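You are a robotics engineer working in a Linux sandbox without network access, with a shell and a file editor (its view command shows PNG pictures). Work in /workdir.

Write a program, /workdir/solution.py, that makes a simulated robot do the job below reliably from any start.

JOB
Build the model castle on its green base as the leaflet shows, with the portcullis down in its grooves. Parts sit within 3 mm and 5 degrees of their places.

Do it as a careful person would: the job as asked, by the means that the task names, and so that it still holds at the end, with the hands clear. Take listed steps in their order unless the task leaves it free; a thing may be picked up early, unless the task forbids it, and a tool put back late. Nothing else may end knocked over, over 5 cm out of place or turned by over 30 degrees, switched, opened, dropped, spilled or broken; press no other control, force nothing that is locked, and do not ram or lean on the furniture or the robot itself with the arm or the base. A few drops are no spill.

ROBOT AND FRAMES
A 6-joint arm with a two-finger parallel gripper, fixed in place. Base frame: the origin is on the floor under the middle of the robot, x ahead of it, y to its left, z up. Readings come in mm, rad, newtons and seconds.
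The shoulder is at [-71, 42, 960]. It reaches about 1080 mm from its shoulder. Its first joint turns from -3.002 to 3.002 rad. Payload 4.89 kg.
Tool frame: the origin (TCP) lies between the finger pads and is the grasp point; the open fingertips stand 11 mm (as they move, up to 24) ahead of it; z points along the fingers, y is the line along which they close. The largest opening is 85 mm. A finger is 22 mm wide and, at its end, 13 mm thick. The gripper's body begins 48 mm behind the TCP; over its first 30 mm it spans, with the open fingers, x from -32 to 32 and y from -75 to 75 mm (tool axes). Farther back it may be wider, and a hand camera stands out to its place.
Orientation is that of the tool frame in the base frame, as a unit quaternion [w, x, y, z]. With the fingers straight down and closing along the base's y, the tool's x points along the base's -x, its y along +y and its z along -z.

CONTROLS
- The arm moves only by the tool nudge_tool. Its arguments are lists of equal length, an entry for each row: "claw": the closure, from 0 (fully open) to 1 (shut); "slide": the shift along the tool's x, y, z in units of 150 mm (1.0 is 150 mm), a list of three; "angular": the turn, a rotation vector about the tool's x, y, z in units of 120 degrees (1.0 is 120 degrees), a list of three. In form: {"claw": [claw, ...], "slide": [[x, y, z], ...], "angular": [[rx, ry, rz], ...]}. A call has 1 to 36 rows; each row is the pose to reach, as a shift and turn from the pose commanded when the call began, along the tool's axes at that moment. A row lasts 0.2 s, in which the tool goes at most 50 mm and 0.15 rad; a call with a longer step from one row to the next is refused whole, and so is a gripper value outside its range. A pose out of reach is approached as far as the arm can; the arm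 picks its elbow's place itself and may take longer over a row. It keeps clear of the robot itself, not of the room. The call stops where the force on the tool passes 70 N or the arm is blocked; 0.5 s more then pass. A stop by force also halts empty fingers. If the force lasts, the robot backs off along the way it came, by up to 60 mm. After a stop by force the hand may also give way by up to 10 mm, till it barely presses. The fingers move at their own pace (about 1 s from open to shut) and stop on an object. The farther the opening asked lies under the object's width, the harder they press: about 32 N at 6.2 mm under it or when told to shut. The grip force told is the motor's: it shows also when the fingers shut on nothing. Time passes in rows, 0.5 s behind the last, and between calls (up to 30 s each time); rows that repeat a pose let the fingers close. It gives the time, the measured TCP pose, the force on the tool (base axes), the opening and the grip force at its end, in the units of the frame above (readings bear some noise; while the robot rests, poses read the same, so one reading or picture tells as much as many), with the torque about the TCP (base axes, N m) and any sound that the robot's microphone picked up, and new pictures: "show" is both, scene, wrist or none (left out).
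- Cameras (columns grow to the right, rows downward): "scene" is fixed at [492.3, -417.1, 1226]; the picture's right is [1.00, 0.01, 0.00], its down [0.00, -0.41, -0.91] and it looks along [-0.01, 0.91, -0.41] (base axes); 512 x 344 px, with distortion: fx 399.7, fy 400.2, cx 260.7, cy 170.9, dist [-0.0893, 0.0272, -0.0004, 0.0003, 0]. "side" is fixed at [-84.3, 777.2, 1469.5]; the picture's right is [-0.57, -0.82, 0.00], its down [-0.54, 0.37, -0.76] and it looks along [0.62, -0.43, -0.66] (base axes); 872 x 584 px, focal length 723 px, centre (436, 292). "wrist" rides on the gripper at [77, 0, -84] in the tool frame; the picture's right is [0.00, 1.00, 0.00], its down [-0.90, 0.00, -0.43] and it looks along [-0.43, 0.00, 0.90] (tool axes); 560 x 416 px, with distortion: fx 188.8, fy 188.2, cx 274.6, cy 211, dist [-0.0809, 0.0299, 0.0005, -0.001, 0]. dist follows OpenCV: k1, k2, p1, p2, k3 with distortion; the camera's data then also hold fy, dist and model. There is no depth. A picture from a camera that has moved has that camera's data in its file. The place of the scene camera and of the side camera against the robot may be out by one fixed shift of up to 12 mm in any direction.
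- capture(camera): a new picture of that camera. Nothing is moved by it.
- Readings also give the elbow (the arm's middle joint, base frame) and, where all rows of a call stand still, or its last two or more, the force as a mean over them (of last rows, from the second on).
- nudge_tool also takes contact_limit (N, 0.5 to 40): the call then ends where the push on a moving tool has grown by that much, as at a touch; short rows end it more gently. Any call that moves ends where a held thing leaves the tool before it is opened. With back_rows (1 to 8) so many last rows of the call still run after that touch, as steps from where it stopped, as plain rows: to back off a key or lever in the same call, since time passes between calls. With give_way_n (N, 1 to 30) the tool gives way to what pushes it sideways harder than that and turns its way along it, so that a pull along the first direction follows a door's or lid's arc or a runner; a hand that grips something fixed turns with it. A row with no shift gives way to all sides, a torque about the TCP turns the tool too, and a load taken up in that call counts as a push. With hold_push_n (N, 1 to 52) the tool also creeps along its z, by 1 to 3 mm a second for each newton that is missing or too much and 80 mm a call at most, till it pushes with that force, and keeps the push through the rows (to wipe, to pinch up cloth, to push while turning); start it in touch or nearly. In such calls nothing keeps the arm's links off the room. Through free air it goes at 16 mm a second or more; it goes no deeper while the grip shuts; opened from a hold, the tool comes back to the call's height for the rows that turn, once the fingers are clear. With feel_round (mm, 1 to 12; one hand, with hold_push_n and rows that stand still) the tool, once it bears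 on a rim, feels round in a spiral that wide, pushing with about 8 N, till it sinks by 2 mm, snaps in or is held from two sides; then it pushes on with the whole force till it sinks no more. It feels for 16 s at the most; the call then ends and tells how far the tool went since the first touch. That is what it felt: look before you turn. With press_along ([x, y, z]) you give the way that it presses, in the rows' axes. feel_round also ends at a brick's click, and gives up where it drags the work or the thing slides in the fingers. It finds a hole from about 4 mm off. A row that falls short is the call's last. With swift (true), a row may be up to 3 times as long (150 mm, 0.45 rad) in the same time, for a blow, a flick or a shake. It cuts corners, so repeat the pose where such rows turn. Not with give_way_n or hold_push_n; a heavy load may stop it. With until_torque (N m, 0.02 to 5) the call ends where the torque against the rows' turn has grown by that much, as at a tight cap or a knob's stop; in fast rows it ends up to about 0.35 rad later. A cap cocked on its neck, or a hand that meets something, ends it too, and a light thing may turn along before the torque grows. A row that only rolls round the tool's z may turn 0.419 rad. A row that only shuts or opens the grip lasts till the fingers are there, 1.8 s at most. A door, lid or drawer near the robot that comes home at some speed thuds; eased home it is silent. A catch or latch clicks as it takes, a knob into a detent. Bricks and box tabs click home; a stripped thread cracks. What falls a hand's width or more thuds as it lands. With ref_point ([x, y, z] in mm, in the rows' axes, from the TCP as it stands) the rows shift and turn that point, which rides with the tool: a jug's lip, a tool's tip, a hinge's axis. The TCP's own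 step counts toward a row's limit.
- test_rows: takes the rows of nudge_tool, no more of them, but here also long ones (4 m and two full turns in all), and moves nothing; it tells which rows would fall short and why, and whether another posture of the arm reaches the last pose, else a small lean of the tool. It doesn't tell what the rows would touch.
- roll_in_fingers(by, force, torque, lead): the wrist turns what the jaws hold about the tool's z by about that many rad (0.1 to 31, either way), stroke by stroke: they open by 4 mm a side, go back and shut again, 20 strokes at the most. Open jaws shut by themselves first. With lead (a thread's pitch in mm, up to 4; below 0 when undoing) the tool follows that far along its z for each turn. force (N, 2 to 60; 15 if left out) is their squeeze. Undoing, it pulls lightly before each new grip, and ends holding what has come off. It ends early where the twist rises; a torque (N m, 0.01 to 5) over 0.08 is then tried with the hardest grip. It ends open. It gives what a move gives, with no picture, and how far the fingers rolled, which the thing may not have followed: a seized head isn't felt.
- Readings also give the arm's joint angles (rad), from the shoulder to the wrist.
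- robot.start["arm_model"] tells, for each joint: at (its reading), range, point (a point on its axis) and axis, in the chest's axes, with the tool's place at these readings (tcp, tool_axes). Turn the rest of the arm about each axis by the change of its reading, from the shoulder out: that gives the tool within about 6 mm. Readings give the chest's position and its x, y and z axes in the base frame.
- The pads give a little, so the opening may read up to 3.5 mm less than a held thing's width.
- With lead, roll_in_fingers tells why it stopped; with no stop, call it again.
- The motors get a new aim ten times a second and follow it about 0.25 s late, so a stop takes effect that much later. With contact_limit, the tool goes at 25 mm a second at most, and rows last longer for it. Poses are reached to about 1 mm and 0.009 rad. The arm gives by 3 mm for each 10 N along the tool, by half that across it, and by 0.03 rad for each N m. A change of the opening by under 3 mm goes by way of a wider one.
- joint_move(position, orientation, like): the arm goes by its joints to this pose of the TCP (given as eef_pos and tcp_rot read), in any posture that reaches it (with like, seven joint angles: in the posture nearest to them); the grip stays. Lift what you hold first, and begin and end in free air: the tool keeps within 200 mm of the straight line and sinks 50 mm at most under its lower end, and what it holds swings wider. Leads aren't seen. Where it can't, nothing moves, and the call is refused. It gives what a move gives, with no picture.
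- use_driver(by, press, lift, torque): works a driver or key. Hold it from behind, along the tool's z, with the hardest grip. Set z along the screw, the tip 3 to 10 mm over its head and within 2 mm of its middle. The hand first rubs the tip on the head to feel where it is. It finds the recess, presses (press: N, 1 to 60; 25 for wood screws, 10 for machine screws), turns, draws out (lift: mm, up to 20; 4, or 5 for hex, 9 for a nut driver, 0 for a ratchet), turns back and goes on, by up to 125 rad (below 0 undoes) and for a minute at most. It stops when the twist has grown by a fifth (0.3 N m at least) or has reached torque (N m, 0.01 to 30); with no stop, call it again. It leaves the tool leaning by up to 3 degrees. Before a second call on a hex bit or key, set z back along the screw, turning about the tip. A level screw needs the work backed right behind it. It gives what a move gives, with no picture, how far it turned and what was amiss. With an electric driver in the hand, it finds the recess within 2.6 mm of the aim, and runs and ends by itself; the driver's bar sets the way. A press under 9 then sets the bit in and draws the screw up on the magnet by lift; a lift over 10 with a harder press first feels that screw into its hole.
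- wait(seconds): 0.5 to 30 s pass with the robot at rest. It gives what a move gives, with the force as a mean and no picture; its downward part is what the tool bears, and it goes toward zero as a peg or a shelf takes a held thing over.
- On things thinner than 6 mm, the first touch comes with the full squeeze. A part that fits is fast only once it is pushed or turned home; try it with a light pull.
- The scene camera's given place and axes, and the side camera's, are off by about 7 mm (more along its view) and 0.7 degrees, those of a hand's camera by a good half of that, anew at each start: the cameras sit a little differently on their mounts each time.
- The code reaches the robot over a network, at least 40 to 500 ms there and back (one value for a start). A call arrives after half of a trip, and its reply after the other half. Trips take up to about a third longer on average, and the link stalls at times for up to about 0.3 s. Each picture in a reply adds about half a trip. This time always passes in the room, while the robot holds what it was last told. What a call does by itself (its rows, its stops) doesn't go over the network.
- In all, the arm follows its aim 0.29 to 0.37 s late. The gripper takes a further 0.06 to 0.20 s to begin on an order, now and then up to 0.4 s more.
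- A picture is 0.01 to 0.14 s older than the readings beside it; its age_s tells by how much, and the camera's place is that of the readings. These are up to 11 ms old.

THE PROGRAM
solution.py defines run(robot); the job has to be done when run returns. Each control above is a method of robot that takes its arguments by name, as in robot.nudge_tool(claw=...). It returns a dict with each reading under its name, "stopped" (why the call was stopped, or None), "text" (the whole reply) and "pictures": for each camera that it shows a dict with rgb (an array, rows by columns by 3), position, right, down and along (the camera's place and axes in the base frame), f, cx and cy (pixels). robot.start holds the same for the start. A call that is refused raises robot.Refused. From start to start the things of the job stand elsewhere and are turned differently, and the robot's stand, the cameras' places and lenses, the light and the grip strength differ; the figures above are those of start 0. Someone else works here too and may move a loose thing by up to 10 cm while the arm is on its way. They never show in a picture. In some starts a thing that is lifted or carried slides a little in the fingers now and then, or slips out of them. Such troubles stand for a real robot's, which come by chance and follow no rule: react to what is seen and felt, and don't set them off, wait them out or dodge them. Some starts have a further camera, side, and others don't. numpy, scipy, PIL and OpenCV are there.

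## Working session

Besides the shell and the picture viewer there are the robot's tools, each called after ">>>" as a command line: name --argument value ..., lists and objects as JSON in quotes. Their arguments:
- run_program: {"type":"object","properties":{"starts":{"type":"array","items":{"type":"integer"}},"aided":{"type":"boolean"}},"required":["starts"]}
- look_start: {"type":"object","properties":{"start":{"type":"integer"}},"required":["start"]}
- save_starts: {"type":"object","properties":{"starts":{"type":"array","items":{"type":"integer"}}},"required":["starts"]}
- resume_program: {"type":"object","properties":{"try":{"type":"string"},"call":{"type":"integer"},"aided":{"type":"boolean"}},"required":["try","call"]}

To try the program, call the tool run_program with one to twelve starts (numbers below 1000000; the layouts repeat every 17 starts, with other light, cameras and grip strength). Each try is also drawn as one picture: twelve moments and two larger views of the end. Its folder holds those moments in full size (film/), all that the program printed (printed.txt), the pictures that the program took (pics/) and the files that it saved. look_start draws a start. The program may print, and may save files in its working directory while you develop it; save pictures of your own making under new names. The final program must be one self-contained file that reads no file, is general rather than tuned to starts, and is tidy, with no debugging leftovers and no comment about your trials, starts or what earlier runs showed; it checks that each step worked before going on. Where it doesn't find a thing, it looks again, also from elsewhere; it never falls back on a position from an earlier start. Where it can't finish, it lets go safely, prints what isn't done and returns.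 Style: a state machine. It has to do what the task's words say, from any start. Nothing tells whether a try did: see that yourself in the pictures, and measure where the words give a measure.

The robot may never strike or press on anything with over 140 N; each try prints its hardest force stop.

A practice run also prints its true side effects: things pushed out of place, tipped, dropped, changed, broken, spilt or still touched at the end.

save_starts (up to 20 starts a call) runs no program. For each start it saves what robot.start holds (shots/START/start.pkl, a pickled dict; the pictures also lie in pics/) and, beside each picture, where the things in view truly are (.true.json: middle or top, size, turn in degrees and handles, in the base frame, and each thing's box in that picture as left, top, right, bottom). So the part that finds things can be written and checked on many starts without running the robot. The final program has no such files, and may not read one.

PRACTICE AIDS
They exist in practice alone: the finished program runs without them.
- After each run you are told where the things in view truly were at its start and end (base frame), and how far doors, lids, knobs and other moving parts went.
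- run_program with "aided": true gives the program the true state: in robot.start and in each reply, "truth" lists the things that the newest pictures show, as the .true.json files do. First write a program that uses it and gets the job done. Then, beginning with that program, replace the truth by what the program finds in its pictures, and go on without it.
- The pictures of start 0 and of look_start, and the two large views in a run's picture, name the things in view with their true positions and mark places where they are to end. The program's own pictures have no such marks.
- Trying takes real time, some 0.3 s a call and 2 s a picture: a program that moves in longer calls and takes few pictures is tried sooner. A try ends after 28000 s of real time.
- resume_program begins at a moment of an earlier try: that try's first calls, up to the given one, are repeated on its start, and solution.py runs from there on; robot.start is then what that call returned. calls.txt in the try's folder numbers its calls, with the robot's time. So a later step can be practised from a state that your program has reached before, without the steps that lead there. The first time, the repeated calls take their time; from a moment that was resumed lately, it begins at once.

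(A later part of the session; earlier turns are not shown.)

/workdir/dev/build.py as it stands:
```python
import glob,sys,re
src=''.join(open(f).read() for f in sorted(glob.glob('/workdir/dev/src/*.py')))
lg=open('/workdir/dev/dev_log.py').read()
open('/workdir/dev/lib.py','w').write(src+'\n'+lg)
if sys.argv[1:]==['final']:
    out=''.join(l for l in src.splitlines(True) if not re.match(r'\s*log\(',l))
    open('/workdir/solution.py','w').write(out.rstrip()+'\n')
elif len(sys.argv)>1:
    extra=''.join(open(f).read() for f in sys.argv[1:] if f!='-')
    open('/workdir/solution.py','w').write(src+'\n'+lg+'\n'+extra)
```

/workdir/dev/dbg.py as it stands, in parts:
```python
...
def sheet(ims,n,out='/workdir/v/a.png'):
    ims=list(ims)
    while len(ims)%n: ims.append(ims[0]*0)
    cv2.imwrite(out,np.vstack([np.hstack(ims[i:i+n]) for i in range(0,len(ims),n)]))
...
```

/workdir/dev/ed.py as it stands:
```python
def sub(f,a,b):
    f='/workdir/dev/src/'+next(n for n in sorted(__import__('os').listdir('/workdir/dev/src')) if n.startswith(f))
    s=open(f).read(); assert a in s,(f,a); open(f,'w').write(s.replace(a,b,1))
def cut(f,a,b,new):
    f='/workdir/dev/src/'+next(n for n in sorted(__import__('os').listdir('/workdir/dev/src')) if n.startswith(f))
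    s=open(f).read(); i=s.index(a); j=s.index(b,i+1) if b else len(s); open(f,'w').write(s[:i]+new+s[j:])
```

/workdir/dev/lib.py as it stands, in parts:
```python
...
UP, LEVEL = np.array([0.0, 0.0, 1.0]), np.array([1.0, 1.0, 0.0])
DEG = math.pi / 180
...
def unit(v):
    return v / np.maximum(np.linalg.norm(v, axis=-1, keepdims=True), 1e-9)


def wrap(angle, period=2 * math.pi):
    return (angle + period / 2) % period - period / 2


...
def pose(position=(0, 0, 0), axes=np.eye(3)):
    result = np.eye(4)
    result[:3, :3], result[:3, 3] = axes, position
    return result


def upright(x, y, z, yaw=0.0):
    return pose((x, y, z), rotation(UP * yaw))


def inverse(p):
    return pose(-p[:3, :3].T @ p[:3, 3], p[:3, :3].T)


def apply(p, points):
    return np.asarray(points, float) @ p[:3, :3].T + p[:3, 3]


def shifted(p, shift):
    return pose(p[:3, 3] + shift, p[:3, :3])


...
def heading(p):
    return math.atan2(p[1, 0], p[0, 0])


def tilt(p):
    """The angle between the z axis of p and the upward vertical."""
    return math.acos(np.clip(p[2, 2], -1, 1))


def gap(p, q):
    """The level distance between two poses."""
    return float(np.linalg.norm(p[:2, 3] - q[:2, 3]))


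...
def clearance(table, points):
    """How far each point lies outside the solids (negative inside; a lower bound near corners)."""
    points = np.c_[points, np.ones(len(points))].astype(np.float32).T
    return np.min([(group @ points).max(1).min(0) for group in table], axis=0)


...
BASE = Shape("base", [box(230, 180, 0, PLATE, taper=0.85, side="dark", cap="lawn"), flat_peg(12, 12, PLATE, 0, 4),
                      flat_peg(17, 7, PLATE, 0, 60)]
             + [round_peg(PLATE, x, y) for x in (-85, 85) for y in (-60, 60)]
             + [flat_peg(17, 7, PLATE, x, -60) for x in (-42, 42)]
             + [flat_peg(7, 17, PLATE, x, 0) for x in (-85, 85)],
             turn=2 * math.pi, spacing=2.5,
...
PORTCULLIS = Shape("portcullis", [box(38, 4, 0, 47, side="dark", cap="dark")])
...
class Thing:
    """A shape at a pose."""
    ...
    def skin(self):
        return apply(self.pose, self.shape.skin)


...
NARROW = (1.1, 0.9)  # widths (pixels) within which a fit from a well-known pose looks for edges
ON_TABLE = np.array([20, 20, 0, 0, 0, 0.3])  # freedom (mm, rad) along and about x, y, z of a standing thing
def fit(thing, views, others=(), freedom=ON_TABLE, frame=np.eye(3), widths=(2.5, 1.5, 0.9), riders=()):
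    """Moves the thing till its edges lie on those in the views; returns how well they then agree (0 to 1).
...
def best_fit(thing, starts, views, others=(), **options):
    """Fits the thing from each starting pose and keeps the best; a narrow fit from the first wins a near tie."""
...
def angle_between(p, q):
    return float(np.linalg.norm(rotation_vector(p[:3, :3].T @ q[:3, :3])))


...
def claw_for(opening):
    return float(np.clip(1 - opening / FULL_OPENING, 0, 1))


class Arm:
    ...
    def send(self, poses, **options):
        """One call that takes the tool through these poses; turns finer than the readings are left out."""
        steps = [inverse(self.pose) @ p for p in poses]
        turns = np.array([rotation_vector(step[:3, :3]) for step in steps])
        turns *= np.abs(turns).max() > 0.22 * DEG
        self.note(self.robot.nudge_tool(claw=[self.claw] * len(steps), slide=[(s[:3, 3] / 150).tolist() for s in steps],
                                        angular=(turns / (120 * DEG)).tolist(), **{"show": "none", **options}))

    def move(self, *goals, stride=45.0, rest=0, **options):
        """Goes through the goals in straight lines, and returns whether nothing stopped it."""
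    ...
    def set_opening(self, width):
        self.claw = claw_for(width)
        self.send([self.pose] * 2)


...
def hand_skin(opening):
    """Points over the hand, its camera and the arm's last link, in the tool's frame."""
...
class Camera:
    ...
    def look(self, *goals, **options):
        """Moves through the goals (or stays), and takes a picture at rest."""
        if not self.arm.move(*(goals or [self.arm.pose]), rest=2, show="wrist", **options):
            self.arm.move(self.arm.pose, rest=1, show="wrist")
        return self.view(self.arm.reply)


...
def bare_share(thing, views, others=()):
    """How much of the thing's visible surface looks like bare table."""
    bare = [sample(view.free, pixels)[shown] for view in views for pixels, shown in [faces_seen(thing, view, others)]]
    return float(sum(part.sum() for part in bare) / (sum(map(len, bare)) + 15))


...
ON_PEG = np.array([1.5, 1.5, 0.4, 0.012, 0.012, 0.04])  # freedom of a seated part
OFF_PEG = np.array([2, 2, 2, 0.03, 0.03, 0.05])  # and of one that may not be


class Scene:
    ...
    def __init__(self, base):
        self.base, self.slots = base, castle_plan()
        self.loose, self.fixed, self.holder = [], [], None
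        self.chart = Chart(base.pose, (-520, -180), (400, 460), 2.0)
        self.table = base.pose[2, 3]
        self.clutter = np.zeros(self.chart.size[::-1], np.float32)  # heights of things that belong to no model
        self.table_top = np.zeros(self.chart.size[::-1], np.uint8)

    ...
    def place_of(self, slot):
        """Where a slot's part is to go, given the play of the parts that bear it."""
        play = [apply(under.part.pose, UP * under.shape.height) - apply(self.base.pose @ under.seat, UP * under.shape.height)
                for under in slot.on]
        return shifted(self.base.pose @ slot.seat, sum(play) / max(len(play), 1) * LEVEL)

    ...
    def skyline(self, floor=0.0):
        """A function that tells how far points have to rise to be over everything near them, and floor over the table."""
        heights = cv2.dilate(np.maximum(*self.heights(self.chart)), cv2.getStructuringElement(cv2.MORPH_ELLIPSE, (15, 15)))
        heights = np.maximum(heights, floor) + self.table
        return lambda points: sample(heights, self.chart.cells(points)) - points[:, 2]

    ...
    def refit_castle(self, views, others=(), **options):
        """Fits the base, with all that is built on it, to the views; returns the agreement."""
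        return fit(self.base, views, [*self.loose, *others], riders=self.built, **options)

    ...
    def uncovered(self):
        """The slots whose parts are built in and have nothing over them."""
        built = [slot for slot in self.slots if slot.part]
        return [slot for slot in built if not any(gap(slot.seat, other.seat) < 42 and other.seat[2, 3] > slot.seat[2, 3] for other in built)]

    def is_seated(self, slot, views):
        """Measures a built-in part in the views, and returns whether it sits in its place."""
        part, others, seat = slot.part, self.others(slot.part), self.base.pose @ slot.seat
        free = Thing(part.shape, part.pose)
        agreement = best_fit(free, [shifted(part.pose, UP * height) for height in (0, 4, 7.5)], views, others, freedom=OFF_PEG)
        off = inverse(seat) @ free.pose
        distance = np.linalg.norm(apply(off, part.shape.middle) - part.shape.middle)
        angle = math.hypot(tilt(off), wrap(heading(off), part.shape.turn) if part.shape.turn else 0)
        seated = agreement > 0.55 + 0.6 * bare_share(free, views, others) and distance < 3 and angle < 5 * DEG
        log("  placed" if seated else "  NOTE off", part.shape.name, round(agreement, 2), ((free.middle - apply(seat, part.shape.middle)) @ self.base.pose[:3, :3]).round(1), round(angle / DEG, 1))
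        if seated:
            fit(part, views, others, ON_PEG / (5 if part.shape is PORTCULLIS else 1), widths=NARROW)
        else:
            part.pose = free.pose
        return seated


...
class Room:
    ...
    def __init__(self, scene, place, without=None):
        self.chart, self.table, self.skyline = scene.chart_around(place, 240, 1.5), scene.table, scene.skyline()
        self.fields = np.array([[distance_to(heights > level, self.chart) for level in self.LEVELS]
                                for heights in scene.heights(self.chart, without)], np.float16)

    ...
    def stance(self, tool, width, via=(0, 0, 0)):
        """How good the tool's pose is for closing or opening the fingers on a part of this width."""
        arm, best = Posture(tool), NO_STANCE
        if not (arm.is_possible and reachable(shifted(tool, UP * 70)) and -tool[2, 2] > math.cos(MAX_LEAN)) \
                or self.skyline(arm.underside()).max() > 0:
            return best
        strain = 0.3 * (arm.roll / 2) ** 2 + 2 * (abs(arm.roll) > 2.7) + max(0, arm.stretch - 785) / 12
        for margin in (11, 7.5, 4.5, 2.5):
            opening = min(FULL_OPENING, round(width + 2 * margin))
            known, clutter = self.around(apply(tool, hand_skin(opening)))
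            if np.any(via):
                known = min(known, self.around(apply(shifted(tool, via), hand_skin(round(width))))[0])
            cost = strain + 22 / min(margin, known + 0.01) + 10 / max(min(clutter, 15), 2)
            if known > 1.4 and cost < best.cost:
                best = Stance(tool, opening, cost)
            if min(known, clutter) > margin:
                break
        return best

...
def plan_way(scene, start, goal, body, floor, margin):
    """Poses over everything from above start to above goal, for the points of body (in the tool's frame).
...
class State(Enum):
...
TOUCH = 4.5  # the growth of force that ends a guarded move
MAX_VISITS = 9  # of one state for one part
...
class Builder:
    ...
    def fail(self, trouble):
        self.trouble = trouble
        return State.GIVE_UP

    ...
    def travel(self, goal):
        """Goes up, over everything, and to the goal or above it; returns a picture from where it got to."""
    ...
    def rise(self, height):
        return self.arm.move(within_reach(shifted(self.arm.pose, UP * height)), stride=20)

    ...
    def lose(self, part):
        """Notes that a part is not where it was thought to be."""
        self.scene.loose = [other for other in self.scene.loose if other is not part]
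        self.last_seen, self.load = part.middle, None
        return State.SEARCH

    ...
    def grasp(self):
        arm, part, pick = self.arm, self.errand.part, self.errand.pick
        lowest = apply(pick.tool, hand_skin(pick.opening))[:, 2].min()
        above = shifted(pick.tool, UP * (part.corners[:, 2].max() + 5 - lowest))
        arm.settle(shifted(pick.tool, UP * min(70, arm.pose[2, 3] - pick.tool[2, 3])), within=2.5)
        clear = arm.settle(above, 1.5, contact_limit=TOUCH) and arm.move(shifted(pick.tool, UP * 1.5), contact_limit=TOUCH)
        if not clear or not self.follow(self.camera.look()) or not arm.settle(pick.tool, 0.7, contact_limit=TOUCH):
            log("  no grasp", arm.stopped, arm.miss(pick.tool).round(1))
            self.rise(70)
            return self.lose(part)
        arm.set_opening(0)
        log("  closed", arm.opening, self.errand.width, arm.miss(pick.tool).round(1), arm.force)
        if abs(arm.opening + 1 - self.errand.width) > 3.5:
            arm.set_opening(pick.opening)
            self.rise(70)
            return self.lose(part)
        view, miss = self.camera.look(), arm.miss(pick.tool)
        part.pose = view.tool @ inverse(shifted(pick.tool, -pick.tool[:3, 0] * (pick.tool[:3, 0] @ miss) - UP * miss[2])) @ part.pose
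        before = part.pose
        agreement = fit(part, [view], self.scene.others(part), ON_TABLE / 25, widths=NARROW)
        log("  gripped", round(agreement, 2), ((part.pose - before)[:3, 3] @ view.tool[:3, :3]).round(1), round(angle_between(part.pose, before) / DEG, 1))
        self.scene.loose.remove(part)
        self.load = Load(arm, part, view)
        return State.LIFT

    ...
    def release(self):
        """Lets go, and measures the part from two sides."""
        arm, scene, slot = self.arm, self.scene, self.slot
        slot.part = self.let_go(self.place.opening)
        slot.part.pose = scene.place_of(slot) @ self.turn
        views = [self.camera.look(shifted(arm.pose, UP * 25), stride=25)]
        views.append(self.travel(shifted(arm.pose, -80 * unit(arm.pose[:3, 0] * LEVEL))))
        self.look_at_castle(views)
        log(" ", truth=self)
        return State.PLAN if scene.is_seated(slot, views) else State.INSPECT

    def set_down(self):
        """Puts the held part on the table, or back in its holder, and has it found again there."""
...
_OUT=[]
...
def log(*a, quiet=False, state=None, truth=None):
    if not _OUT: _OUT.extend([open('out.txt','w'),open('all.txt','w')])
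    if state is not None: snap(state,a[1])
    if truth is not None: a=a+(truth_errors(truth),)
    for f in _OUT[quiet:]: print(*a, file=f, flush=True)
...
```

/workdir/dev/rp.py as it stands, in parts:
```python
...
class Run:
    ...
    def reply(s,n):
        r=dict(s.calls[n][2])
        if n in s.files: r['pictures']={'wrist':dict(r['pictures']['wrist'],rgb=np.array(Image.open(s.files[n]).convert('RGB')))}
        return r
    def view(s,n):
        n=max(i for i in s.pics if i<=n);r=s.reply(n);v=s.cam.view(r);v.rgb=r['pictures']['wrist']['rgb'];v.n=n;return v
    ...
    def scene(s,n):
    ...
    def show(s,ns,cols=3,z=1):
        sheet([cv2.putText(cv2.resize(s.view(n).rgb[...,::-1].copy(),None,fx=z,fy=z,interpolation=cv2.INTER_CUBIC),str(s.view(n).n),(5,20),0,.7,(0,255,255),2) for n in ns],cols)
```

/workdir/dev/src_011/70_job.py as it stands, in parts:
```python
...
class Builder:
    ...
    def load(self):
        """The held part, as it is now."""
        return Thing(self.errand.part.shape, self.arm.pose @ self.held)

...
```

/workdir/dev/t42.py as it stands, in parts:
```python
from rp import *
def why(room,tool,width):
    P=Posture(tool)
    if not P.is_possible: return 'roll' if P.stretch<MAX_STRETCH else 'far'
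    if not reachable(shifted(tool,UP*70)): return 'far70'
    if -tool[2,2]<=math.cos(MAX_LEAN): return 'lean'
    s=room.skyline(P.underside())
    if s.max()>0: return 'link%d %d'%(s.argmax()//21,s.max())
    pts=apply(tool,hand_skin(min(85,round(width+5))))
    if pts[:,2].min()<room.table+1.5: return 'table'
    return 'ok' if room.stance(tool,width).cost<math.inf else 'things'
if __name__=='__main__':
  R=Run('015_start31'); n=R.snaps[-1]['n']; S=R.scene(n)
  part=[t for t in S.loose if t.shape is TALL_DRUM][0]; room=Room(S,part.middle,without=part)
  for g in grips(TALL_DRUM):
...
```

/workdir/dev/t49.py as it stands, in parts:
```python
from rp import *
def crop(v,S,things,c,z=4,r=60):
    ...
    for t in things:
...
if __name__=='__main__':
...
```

View /workdir/v/a.png

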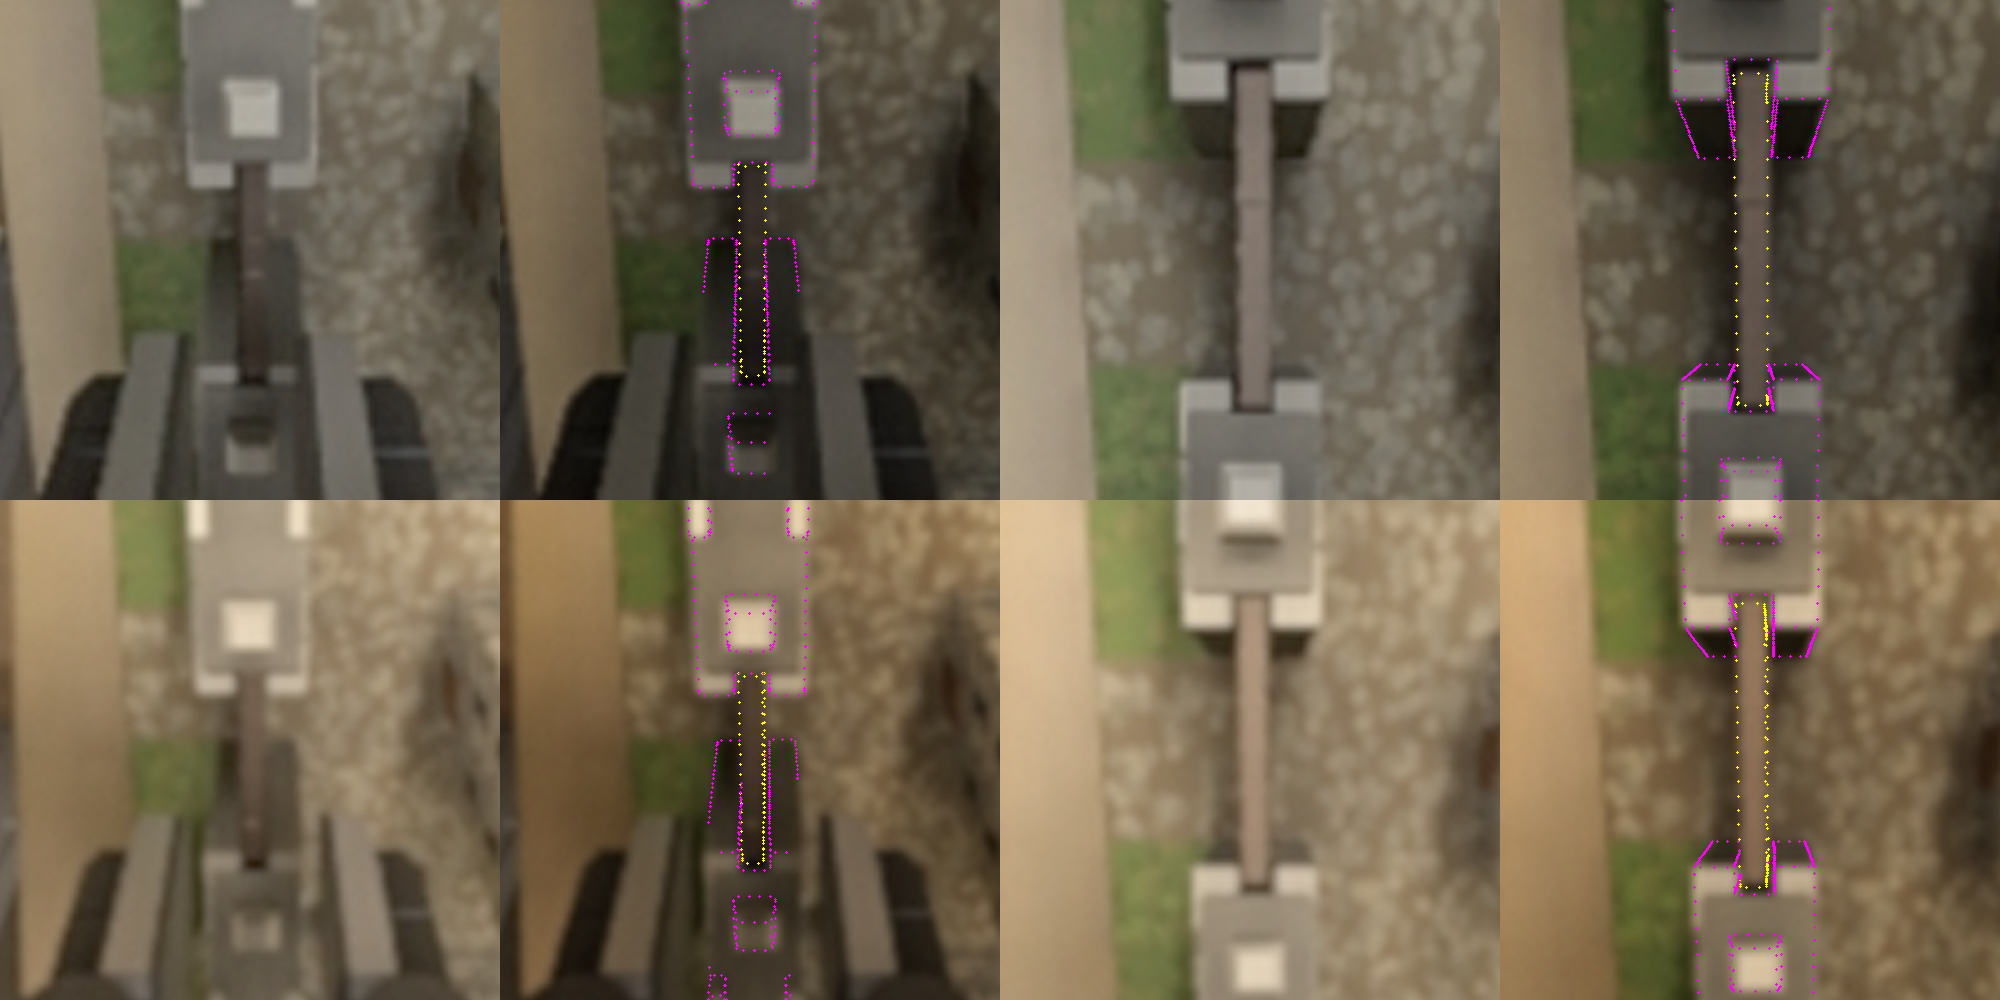

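```bash
cd /workdir/dev; cat > t50.py <<'EOF'
from rp import *
lib._OUT[0]=open('/tmp/o.txt','w')
def test(S,slot,views,dz=0):
    part,others,seat=slot.part,S.others(slot.part),S.base.pose@slot.seat
    start=shifted(part.pose,-UP*dz); seat=shifted(seat,-UP*dz)
    if dz: others=[o for o in others if o is not S.base and o not in [s.part for s in slot.on]]+[Thing(o.shape,shifted(o.pose,-UP*dz)) for o in [S.base]+[s.part for s in slot.on]]
    home=Thing(part.shape,start); a0=fit(home,views,others,ON_PEG/(5 if part.shape is PORTCULLIS else 1),widths=NARROW)
    free=Thing(part.shape,start); a1=best_fit(free,[shifted(start,UP*h) for h in (0,4,7.5)],views,others,freedom=OFF_PEG)
    def m(t):
        off=inverse(seat)@t.pose; return np.linalg.norm(apply(off,part.shape.middle)-part.shape.middle),math.hypot(tilt(off),wrap(heading(off),part.shape.turn) if part.shape.turn else 0)/DEG
    return (a0,*m(home),a1,*m(free),bare_share(home,views,others))
out=[]
for name in sys.argv[2:]:
    R=Run(name)
    for x,y in zip(R.snaps,R.snaps[1:]+[dict(n=len(R.calls))]):
        if x['state'] not in('RELEASE','INSPECT'): continue
        if x['state']=='RELEASE' and 'built' not in y: continue
        S=R.scene(y['n'] if x['state']=='RELEASE' else x['n']); V=[R.view(i) for i in R.pics if x['n']<i<=y['n']]
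        if x['state']=='INSPECT': S.refit_castle(V,freedom=ON_TABLE/5)
        for slot in ([S.slots[x['slot']]] if x['state']=='RELEASE' else S.uncovered()):
            if not slot.part: continue
            if slot.shape is PORTCULLIS: slot.part.pose=S.place_of(slot)
            out.append((name,x['state'],slot.shape.name,[test(S,slot,V,dz) for dz in (0,4,7)]))
pickle.dump(out,open(sys.argv[1],'wb'))
EOF
(timeout 550 python3 t50.py /tmp/s1.pkl 016_start36 016_start38 016_start49 016_start50 015_start25 & timeout 550 python3 t50.py /tmp/s2.pkl 016_start40 016_start44 016_start37 016_start43 016_start39; wait); cat > t51.py <<'EOF'
import pickle,numpy as np,sys
np.set_printoptions(suppress=True,linewidth=200,precision=2)
D=sum((pickle.load(open(f,'rb')) for f in sys.argv[1:]),[])
for st in('RELEASE','INSPECT'):
  for nm in dict.fromkeys(d[2] for d in D):
    A=np.array([d[3] for d in D if d[1]==st and d[2]==nm])
    if not len(A): continue
    g=A[:,:,3]-A[:,:,0]
    print(st[:3],f'{nm:11}',len(A),'home a %.2f d %.1f ang %.1f | free d %.1f ang %.1f gain max %.2f bare %.2f'%(A[:,0,0].min(),A[:,0,1].max(),A[:,0,2].max(),A[:,0,4].max(),A[:,0,5].max(),g[:,0].max(),A[:,0,6].max()),'|| 4mm gain min/med %.2f %.2f d %.1f'%(g[:,1].min(),np.median(g[:,1]),A[:,1,4].min()),'| 7mm %.2f %.2f d %.1f'%(g[:,2].min(),np.median(g[:,2]),A[:,2,4].min()))
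EOF
python3 t51.py /tmp/s1.pkl /tmp/s2.pkl
```

```text
REL keep        10 home a 0.81 d 1.5 ang 1.0 | free d 2.3 ang 3.5 gain max 0.02 bare 0.03 || 4mm gain min/med 0.00 0.01 d 3.9 | 7mm 0.03 0.06 d 6.7
REL tall drum   40 home a 0.85 d 1.1 ang 0.9 | free d 1.5 ang 1.5 gain max 0.01 bare 0.13 || 4mm gain min/med 0.01 0.01 d 2.3 | 7mm 0.04 0.05 d 5.2
REL long wall   10 home a 0.59 d 1.6 ang 0.9 | free d 2.3 ang 1.4 gain max 0.00 bare 0.00 || 4mm gain min/med -0.00 0.01 d 3.9 | 7mm 0.04 0.05 d 6.8
REL short wall  20 home a 0.59 d 1.1 ang 0.7 | free d 1.7 ang 1.3 gain max 0.00 bare 0.02 || 4mm gain min/med 0.01 0.02 d 3.5 | 7mm 0.06 0.08 d 6.3
REL gate pier   20 home a 0.77 d 1.3 ang 1.2 | free d 2.6 ang 2.2 gain max 0.02 bare 0.00 || 4mm gain min/med 0.01 0.03 d 2.5 | 7mm 0.06 0.09 d 5.1
REL portcullis  11 home a 0.73 d 0.9 ang 0.2 | free d 5.8 ang 2.4 gain max 0.06 bare 0.00 || 4mm gain min/med 0.01 0.05 d 2.2 | 7mm 0.02 0.05 d 2.3
REL lintel      8 home a 0.61 d 1.4 ang 0.8 | free d 1.9 ang 1.1 gain max 0.00 bare 0.00 || 4mm gain min/med 0.00 0.01 d 4.1 | 7mm 0.05 0.07 d 6.9
REL battlement  16 home a 0.69 d 1.0 ang 1.2 | free d 1.5 ang 1.4 gain max 0.00 bare 0.00 || 4mm gain min/med 0.01 0.01 d 2.8 | 7mm 0.04 0.06 d 5.6
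REL short drum  16 home a 0.81 d 1.9 ang 1.5 | free d 2.2 ang 2.9 gain max 0.02 bare 0.01 || 4mm gain min/med 0.00 0.01 d 1.9 | 7mm 0.03 0.03 d 4.7
REL cone roof   16 home a 0.89 d 1.6 ang 0.8 | free d 2.2 ang 2.5 gain max 0.01 bare 0.00 || 4mm gain min/med 0.01 0.01 d 1.9 | 7mm 0.03 0.05 d 4.5
REL keep roof   8 home a 0.69 d 1.4 ang 1.2 | free d 1.8 ang 1.7 gain max 0.00 bare 0.00 || 4mm gain min/med 0.00 0.01 d 4.0 | 7mm 0.03 0.06 d 6.7
REL turret      8 home a 0.89 d 1.1 ang 0.2 | free d 2.1 ang 0.4 gain max 0.01 bare 0.00 || 4mm gain min/med -0.02 -0.00 d 1.9 | 7mm 0.01 0.03 d 4.1
INS keep        4 home a 0.77 d 0.5 ang 1.4 | free d 0.5 ang 1.6 gain max 0.00 bare 0.03 || 4mm gain min/med 0.00 0.01 d 3.6 | 7mm 0.02 0.03 d 6.5
INS tall drum   16 home a 0.84 d 1.0 ang 0.8 | free d 1.3 ang 1.4 gain max 0.01 bare 0.04 || 4mm gain min/med 0.00 0.01 d 3.1 | 7mm 0.02 0.05 d 5.8
INS long wall   12 home a 0.68 d 1.0 ang 1.7 | free d 1.4 ang 2.1 gain max 0.01 bare 0.02 || 4mm gain min/med -0.01 0.00 d 2.9 | 7mm 0.01 0.03 d 5.6
INS short wall  24 home a 0.67 d 1.3 ang 1.0 | free d 1.6 ang 1.8 gain max 0.01 bare 0.05 || 4mm gain min/med 0.00 0.01 d 2.8 | 7mm 0.02 0.05 d 5.4
INS gate pier   8 home a 0.74 d 1.3 ang 1.6 | free d 1.5 ang 2.0 gain max 0.00 bare 0.06 || 4mm gain min/med 0.01 0.02 d 2.9 | 7mm 0.05 0.06 d 5.7
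INS portcullis  4 home a 0.69 d 0.3 ang 0.1 | free d 3.9 ang 3.7 gain max 0.08 bare 0.00 || 4mm gain min/med 0.00 0.03 d 2.2 | 7mm 0.06 0.07 d 4.5
INS lintel      8 home a 0.64 d 0.7 ang 0.9 | free d 0.8 ang 1.9 gain max 0.01 bare 0.01 || 4mm gain min/med -0.00 0.00 d 3.2 | 7mm 0.01 0.02 d 6.1
INS battlement  16 home a 0.65 d 0.8 ang 1.2 | free d 1.0 ang 2.8 gain max 0.00 bare 0.01 || 4mm gain min/med 0.00 0.01 d 3.0 | 7mm 0.03 0.05 d 5.8
INS cone roof   16 home a 0.83 d 1.4 ang 0.3 | free d 1.4 ang 1.2 gain max 0.05 bare 0.00 || 4mm gain min/med 0.00 0.03 d 1.5 | 7mm 0.01 0.06 d 2.9
INS turret      8 home a 0.88 d 1.2 ang 0.2 | free d 1.3 ang 0.5 gain max 0.00 bare 0.01 || 4mm gain min/med 0.01 0.01 d 3.5 | 7mm 0.03 0.04 d 6.5
```

```bash
cd /workdir/dev; cat > t52.py <<'EOF'
from t49 import *
ims=[]
for name,n0,n1 in(('016_start36',353,359),('016_start40',296,302)):
    R=Run(name); S=R.scene(n0); slot=[s for s in S.slots if s.shape is PORTCULLIS][0]; slot.part.pose=S.base.pose@slot.seat
    for n in [i for i in R.pics if n0<i<=n1][1:]:
        ims+=crop(R.view(n),S,[slot.part]+[s.part for s in slot.on],slot.part.middle,7,35)
sheet(ims,4)
EOF
python3 t52.py
```

```text
(no output)
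```

View /workdir/v/a.png

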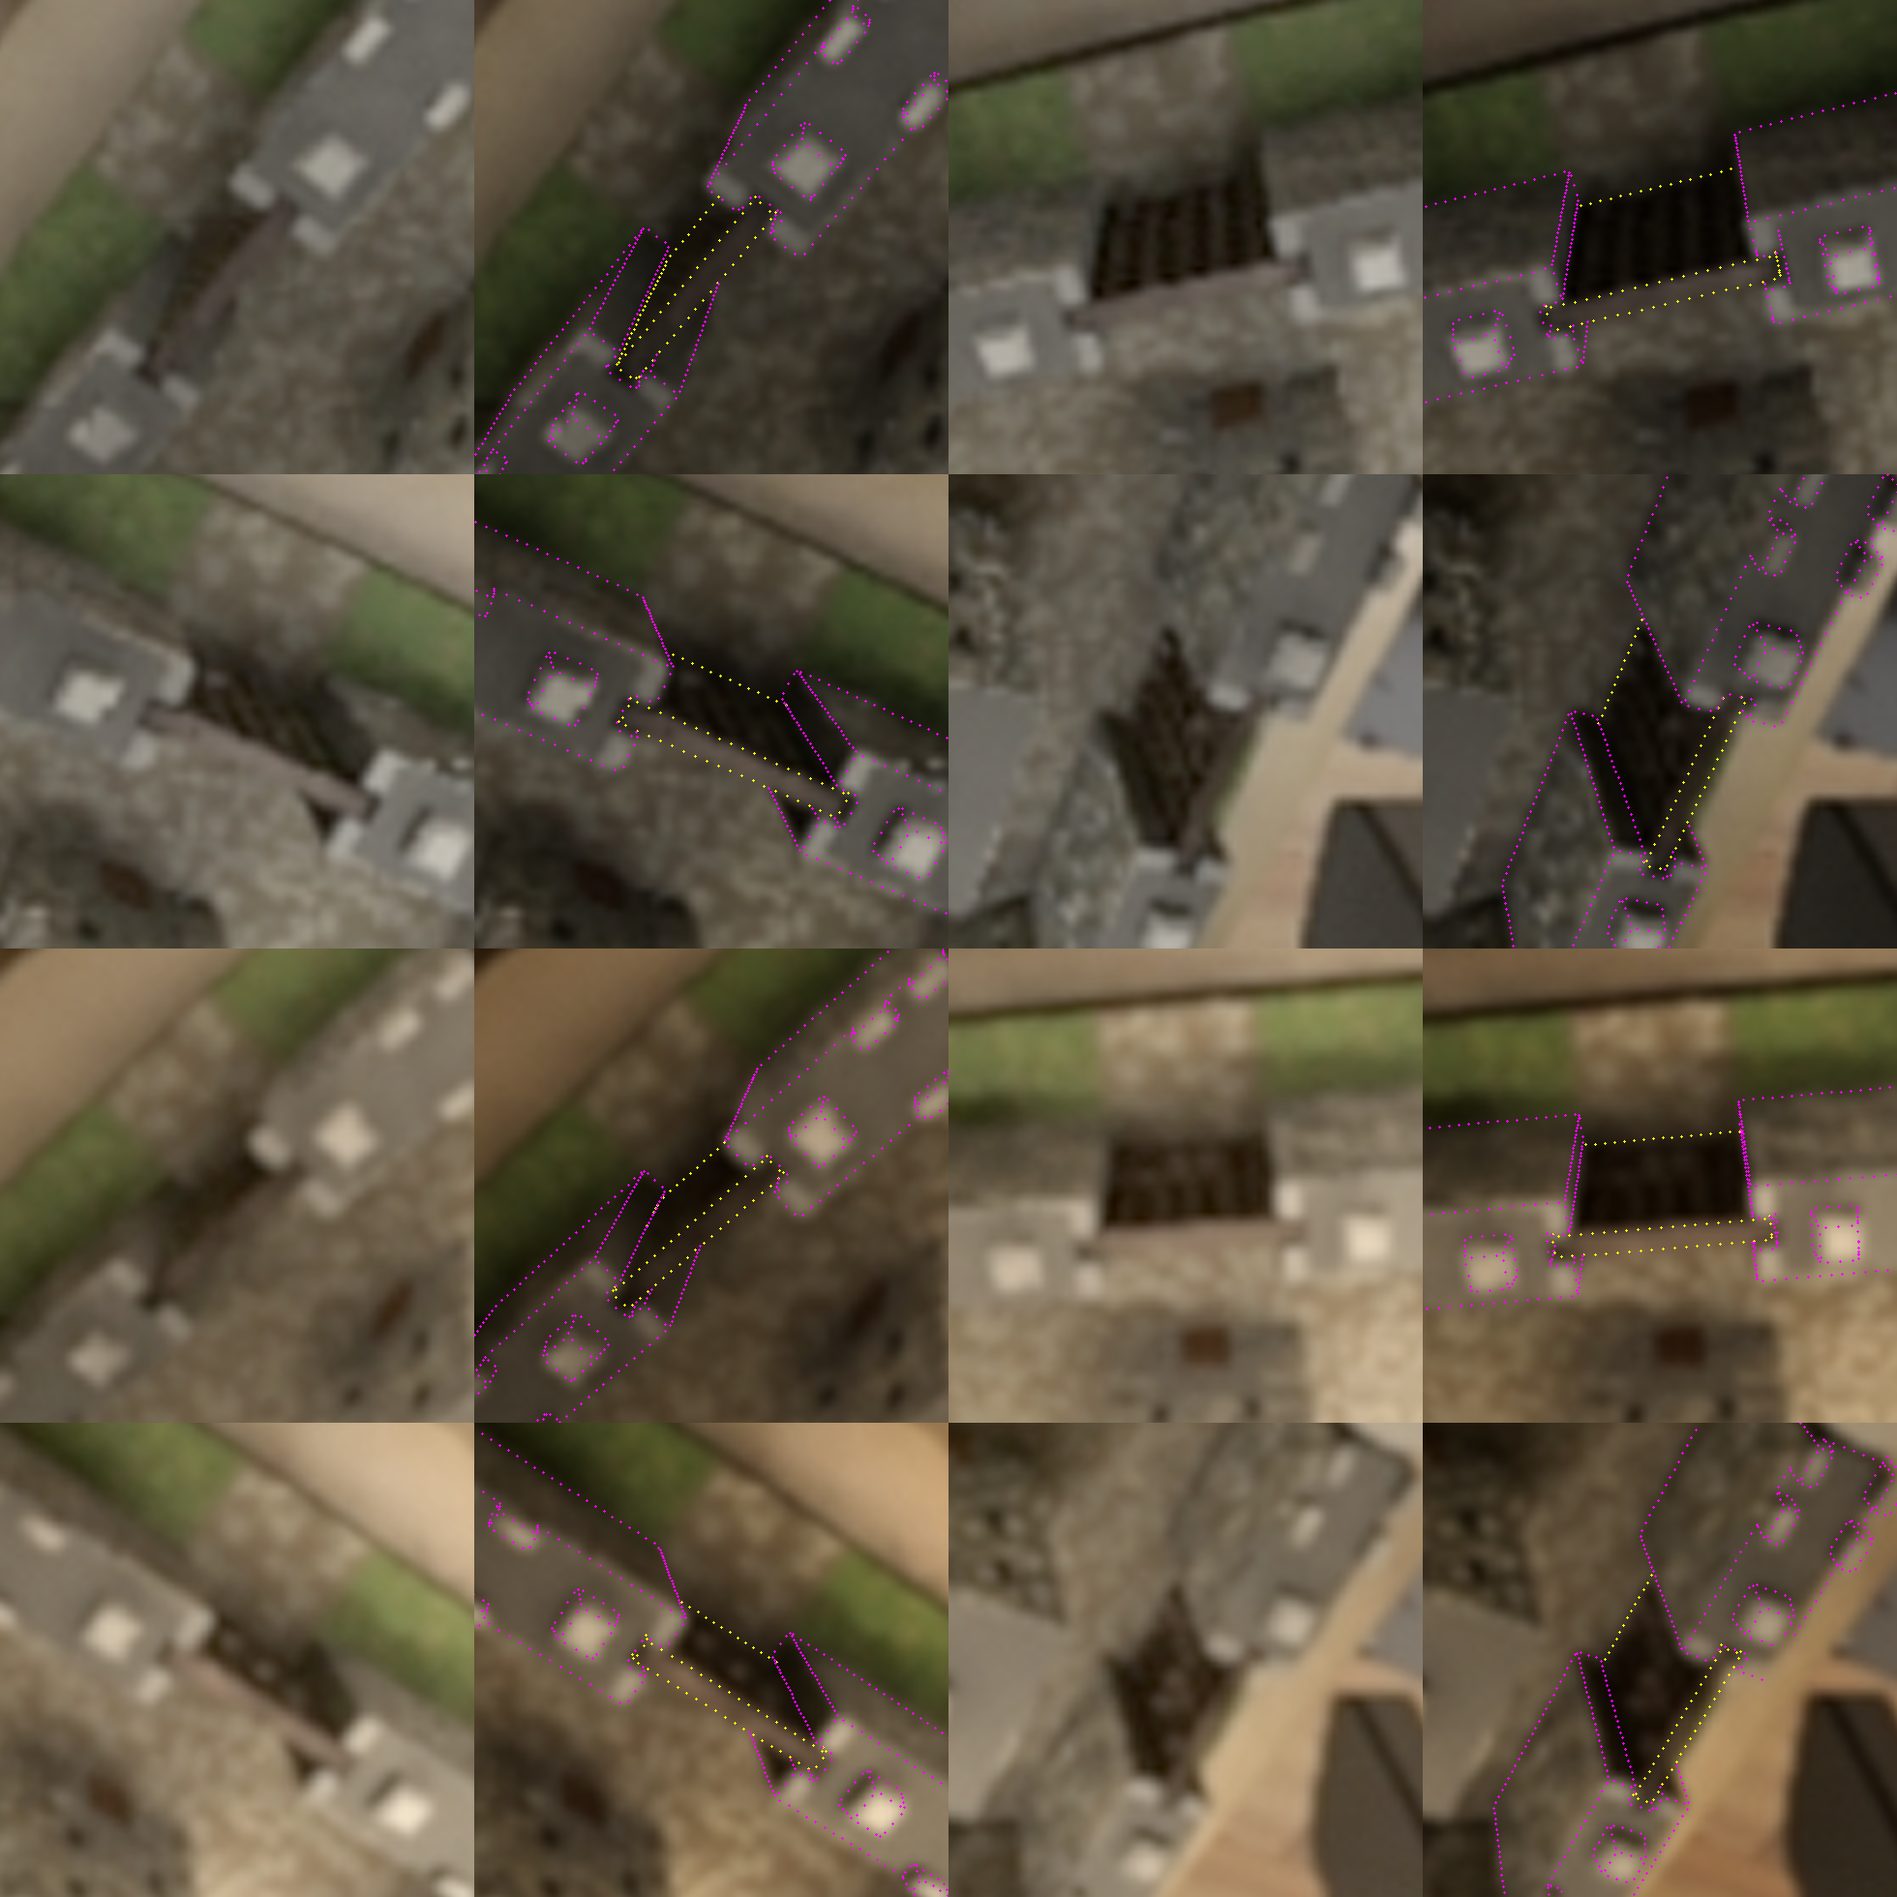

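```bash
cd /workdir/dev; cat > e45.py <<'EOF'
from ed import *
sub('60','''OFF_PEG = np.array([2, 2, 2, 0.03, 0.03, 0.05])  # and of one that may not be
''','''OFF_PEG = np.array([2, 2, 2, 0.03, 0.03, 0.05])  # and of one that may not be
IN_GROOVES = np.array([0.1, 0.1, 1, 0.05, 0.05, 0.05])  # the share of these that is left to the portcullis
''')
sub('60','''        free = Thing(part.shape, part.pose)
''','''        free, share = Thing(part.shape, part.pose), IN_GROOVES if part.shape is PORTCULLIS else 1
''')
sub('60','freedom=OFF_PEG)','freedom=OFF_PEG * share)')
sub('60','ON_PEG / (5 if part.shape is PORTCULLIS else 1)','ON_PEG * share')
sub('70','''        views.append(self.travel(shifted(arm.pose, -80 * unit(arm.pose[:3, 0] * LEVEL))))
''','''        aside = arm.pose[:3, 1] * math.copysign(1, arm.pose[:3, 1] @ (scene.base.pose[:3, 3] - slot.part.middle))
        views.append(self.travel(shifted(arm.pose, 50 * aside - 65 * unit(arm.pose[:3, 0] * LEVEL))))
''')
EOF
python3 e45.py; python3 build.py; cat > t53.py <<'EOF'
from rp import *
for name in('016_start36','016_start40','016_start38','015_start25'):
    R=Run(name)
    for x,y in zip(R.snaps,R.snaps[1:]):
        if x['state']=='INSPECT' and x['slot']==10:
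            S=R.scene(x['n']); V=[R.view(i) for i in R.pics if x['n']<i<=y['n']]; S.refit_castle(V,freedom=ON_TABLE/5)
            for dz in(0,4,8):
                slot=S.slots[10]; keep=slot.seat; slot.seat=shifted(keep,-UP*dz); slot.part.pose=S.place_of(slot); S.is_seated(slot,V); slot.seat=keep
EOF
python3 t53.py
```

```text
  placed portcullis 0.68 [-0.2 -0.1  0.4] 0.0
  NOTE off portcullis 0.68 [-0.2 -0.1  3.8] 0.0
  NOTE off portcullis 0.68 [-0.2 -0.1  6.6] 0.0
  placed portcullis 0.69 [-0.   0.1 -0.5] 0.0
  placed portcullis 0.69 [-0.   0.1  2.8] 0.0
  NOTE off portcullis 0.69 [-0.   0.   4.7] 0.0
  placed portcullis 0.67 [-0.2  0.  -1. ] 0.0
  placed portcullis 0.69 [-0.2 -0.   1.8] 0.0
  NOTE off portcullis 0.72 [-0.2 -0.1  3.5] 0.0
  placed portcullis 0.71 [ 0.  -0.1  0.3] 0.0
  NOTE off portcullis 0.68 [ 0.1 -0.1  3.2] 0.0
  NOTE off portcullis 0.68 [ 0.1 -0.1  5.8] 0.0
```

```bash
cd /workdir/dev; python3 - <<'EOF'
from ed import *
sub('70','(scene.base.pose[:3, 3] - slot.part.middle))','(slot.part.middle - scene.base.pose[:3, 3]))')
EOF
python3 build.py; cat > t44.py <<'EOF'
from t42 import *
R=Run(sys.argv[1])
for n in range(int(sys.argv[2]),int(sys.argv[3])):
    c=R.calls[n]; r=c[2]; w,x,y,z=r['tcp_rot']; tool=pose(r['eef_pos'],Rotation.from_quat([x,y,z,w]).as_matrix())
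    S=R.scene(n); pts=hand_skin(round(r['grip_width']))
    cl=[(clearance(L.shape.table,apply(inverse(L.pose)@tool,pts)),L.shape.name) for L in S.things]; cl,nm=min(cl,key=lambda c:c[0].min())
    print(n,np.round(r['eef_pos'],1),round(180-tilt(tool)/DEG),round(r['grip_width']),np.round(np.array(r['ft_force'])@tool[:3,:3],1),np.round(np.array(r['wrist_torque'])@tool[:3,:3],2),bool(r['stopped']),nm,round(cl.min(),1),pts[cl.argmin()].round(),len(c[1].get('claw',[])))
EOF
python3 t44.py 016_start36 149 172; sed -n '/^\[14[0-9]\].*PLAN/,/^\[17/p' /workdir/runs/016_start36/out.txt | head -20; python3 -c "
from rp import *
R=Run('016_start36'); R.show([150,168,172],3)"
```

```text
149 [614.1 202.1 863.7] 1 62 [-0.1 -0.7  0.1] [-0.    0.02  0.02] False tall drum 37.4 [11. 31. 19.] 5
150 [702.9 510.5 849. ] 8 23 [-0.1  0.1 -0.4] [-0.   -0.01 -0.02] False long wall 41.7 [ 11. -24.  24.] 26
151 [704.1 508.1 816.3] 8 23 [ 1.2 -0.1 -0.6] [0.   0.03 0.01] False long wall 9.0 [ 11. -15.  24.] 1
152 [703.1 509.2 813.3] 8 23 [-0.  -0.4  0.2] [-0.    0.   -0.02] False long wall 6.0 [ 11. -12.  24.] 1
153 [703.6 511.5 777.3] 8 23 [-0.6  1.   0.6] [ 0.04 -0.03 -0.03] True long wall 3.2 [-11.  12.  24.] 1
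154 [703.8 511.5 848.1] 8 23 [-0.5  1.  -0. ] [0.04 0.   0.01] False leaflet 40.8 [-11. -24.  24.] 4
155 [703.9 511.5 847.8] 8 85 [-0.1 -0.6  0.5] [-0.02 -0.02  0.02] False leaflet 19.8 [-11. -56.  11.] 2
156 [770.8 484.1 892.9] 2 85 [-0.6 -0.1 -1.4] [ 0.01  0.03 -0.01] False leaflet 15.5 [-11.  56.  11.] 21
157 [786.1 476.6 905.8] 0 85 [0.2 0.1 0.6] [-0.03 -0.01  0.  ] False leaflet 17.3 [11. 56. 11.] 7
158 [747.8 528.7 919.6] 0 85 [-0.2 -0.1  0.4] [ 0.    0.01 -0.01] False leaflet 17.8 [-11.  56.  11.] 9
159 [685.8 508.8 900. ] 0 85 [ 0.  -0.2 -0.2] [0.01 0.01 0.02] False leaflet 87.7 [-64.  18. -72.] 9
160 [688.2 442.4 898.9] 0 85 [ 0.5 -0.4  0.1] [ 0.03 -0.   -0.02] False leaflet 106.5 [-11. -56.  11.] 9
161 [747.8 425.2 901. ] 0 85 [-0.2  0.5 -0.8] [0.   0.   0.02] False leaflet 70.6 [-11. -56.  11.] 8
162 [703.7 509.4 840. ] 7 22 [ 0.6 -1.   0. ] [ 0.   -0.01 -0.02] False long wall 32.8 [11. 24. 24.] 6
163 [704.  509.  840.2] 8 22 [0.6 0.1 0.2] [ 0.01  0.01 -0.01] False long wall 32.9 [11. 24. 24.] 1
164 [703.1 510.3 814.5] 8 22 [-0.9  0.3  0.9] [-0.01 -0.01  0.01] False long wall 7.2 [11. 11. 24.] 1
165 [704.1 510.2 777.2] 8 22 [ 0.3  0.6 -0.7] [ 0.03 -0.    0.05] False long wall 3.3 [-11.  11.  -4.] 1
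166 [704.1 510.1 777.3] 8 22 [ 0.2  1.5 -1. ] [-0.    0.02  0.  ] False long wall 3.4 [-11.  11.  -4.] 3
167 [703.1 510.1 775.3] 8 22 [-0.5  0.4 -1.1] [-0.01 -0.02  0.  ] False long wall 3.7 [  6. -11. -11.] 1
168 [703.  510.1 775.3] 8 14 [ 0.1 -0.6  0.4] [-0.01  0.06  0.01] False long wall -0.4 [-6. -7. -4.] 2
169 [703.  510.1 775.3] 8 14 [ 0.5 -0.3  0.5] [-0.03  0.04 -0.01] False leaflet 11.8 [-11. -20.  24.] 3
170 [702.8 510.  794.7] 8 14 [ 0.7 -0.3  1.3] [ 0.03 -0.07  0.02] False leaflet 21.2 [-11. -20.  24.] 3
171 [702.2 509.3 880.8] 8 14 [ 0.9 -0.4  0.4] [-0.04 -0.02  0.03] False leaflet 62.4 [-11. -20.  24.] 4
[149] 366s PLAN tall drum
  errand [ 36. 277.   0.] cost 13.3 open 23 lean 8 
[149] 366s APPROACH long wall
  follow 0.69 0.8 0.0 col 0.93 bare 0.0
[150] 374s GRASP long wall
  no grasp stopped in row 1: the force on the tool changed by as much as was asked; the commanded pose now lies on the row's line, as far along as the tool got [-0.  -1.6 -2.2]
[154] 382s SEARCH long wall
  confirm long wall 180 474 [(0, 585), (0, 585), (180, 474), (180, 474), (90, 2), (90, -142)]
  search [] 
[161] 404s PLAN long wall
  errand [ 36. 277.   0.] cost 13.3 open 23 lean 8 
[161] 404s APPROACH long wall
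  follow 0.72 0.4 0.4 col 0.93 bare 0.0
[162] 424s GRASP long wall
  follow 0.78 0.3 0.1 col 0.82 bare 0.01
  closed 14.0 14 [ 0.3 -0.2 -0.2] [ 0.5  0.4 -0.4]
  gripped 0.86 [-0. -0.  0.] 0.1
[169] 435s LIFT long wall
  in hand 0.87 [ 0.  -0.  -0.4] [0.  0.1 0. ] 36.0 like 0.94 0.27
[170] 438s CARRY long wall
```

View /workdir/v/a.png

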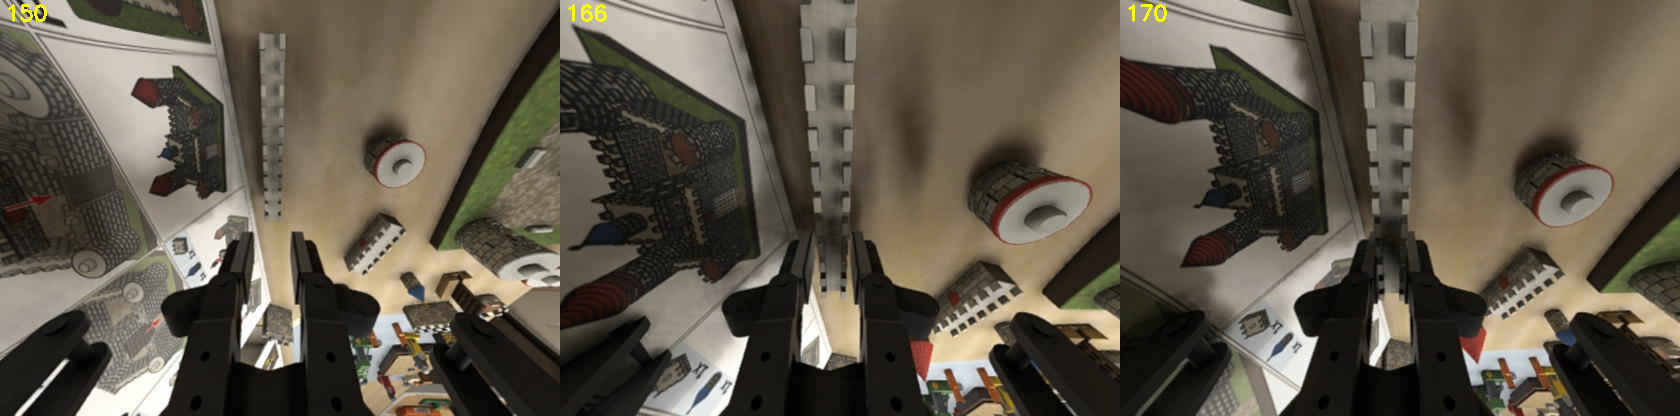

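```bash
cd /workdir/dev; cat > e46.py <<'EOF'
from ed import *
sub('60','''        self.loose, self.fixed, self.holder = [], [], None
''','''        self.loose, self.fixed, self.holder = [], [], None
        self.blocked = []  # poses that the tool was kept from reaching
''')
sub('65','''scene.table, scene.skyline()
''','''scene.table, scene.skyline()
        self.blocked = scene.blocked
''')
sub('65','''max(0, arm.stretch - 785) / 12
''','''max(0, arm.stretch - 785) / 12
        strain += 4 * sum(gap(tool, other) < 10 and angle_between(tool, other) < 20 * DEG for other in self.blocked)
''')
sub('70','''            self.rise(70)
            return self.lose(part)
        arm.set_opening(0)
''','''            self.scene.blocked += [pick.tool] * bool(arm.stopped)
            self.rise(70)
            return self.lose(part)
        arm.set_opening(0)
''')
EOF
python3 e46.py; cat > stress2.py <<'EOF'
import random
_B=Builder
class Builder(_B):
    """practice only: lets parts fall on the way, and skips a slot that fails"""
    P=0.4
    def travel(self,goal):
        if not hasattr(self,'rng'): self.rng=random.Random(int(abs(self.base.pose[0,3])*1000)); self.seen=set()
        arm=self.arm
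        if self.load and self.slot not in self.seen and self.visits[State.CARRY,self.slot] and self.slot.shape is not PORTCULLIS:
            self.seen.add(self.slot)
            if self.rng.random()<self.P:
                body=np.vstack([hand_skin(round(arm.opening))[::2],apply(self.load.in_hand,self.load.shape.skin[::3])])
                way=plan_way(self.scene,arm.pose,goal,body,22,25)
                ok=[i for i,p in enumerate(way) if (clearance(BASE.table,apply(inverse(self.base.pose)@p@self.load.in_hand,self.load.shape.corners)*LEVEL+UP*5).min()>ONBASE)]
                k=next((i for i in range(len(way)) if i not in ok),len(way))
                k=int(k*self.rng.random()**1.3)
                arm.move(*way[:k+1],stride=32,contact_limit=TOUCH)
                p=self.load.part; log('  STRESS drop',p.shape.name,'from',apply(inverse(self.base.pose),p.pose[:3,3]).round())
                arm.claw=claw_for(arm.opening+8); step=self.rng.choice([0,4,8])*unit(np.array([self.rng.gauss(0,1),self.rng.gauss(0,1),0]))
                arm.send([shifted(arm.pose,step*i) for i in (1,2,3)]); arm.set_opening(0)
                return self.camera.look()
        return _B.travel(self,goal)
    def search(self):
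        nxt=_B.search(self)
        for p in self.scene.loose:
            if tilt(p.pose)>.2: log('  STRESS lying',p.shape.name,p.pose[2,:3].round(1),apply(inverse(self.base.pose),p.middle).round())
        return nxt
    def run(self):
        state = State.LOCATE
        while state is not State.DONE:
            log(f"[{self.robot.n}] {self.arm.reply['time']:.0f}s", state.name, self.slot and self.slot.shape.name, state=self)
            self.visits[state, self.slot] += 1
            if self.visits[state, self.slot] > (6 if state is State.SEARCH else MAX_VISITS) and state is not State.PLAN:
                state = self.fail(f"I could not {state.value}")
            if state is State.GIVE_UP and self.slot:
                log('  STRESS FAIL',self.slot.shape.name,self.trouble)
                if self.load: self.set_down()
                if not self.load:
                    gone=[self.slot]
                    for s in self.scene.slots:
                        if any(o in gone for o in s.on): gone.append(s)
                    for s in gone: s.part=Thing(s.shape,upright(0,-2000,0)); s.skipped=True
                    self.last_seen=None; state=State.PLAN; continue
            if state is State.INSPECT and not self.slot: return
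            state = getattr(self, state.name.lower())()
ONBASE=15
EOF
python3 build.py stress2.py
```

```text
(no output)
```

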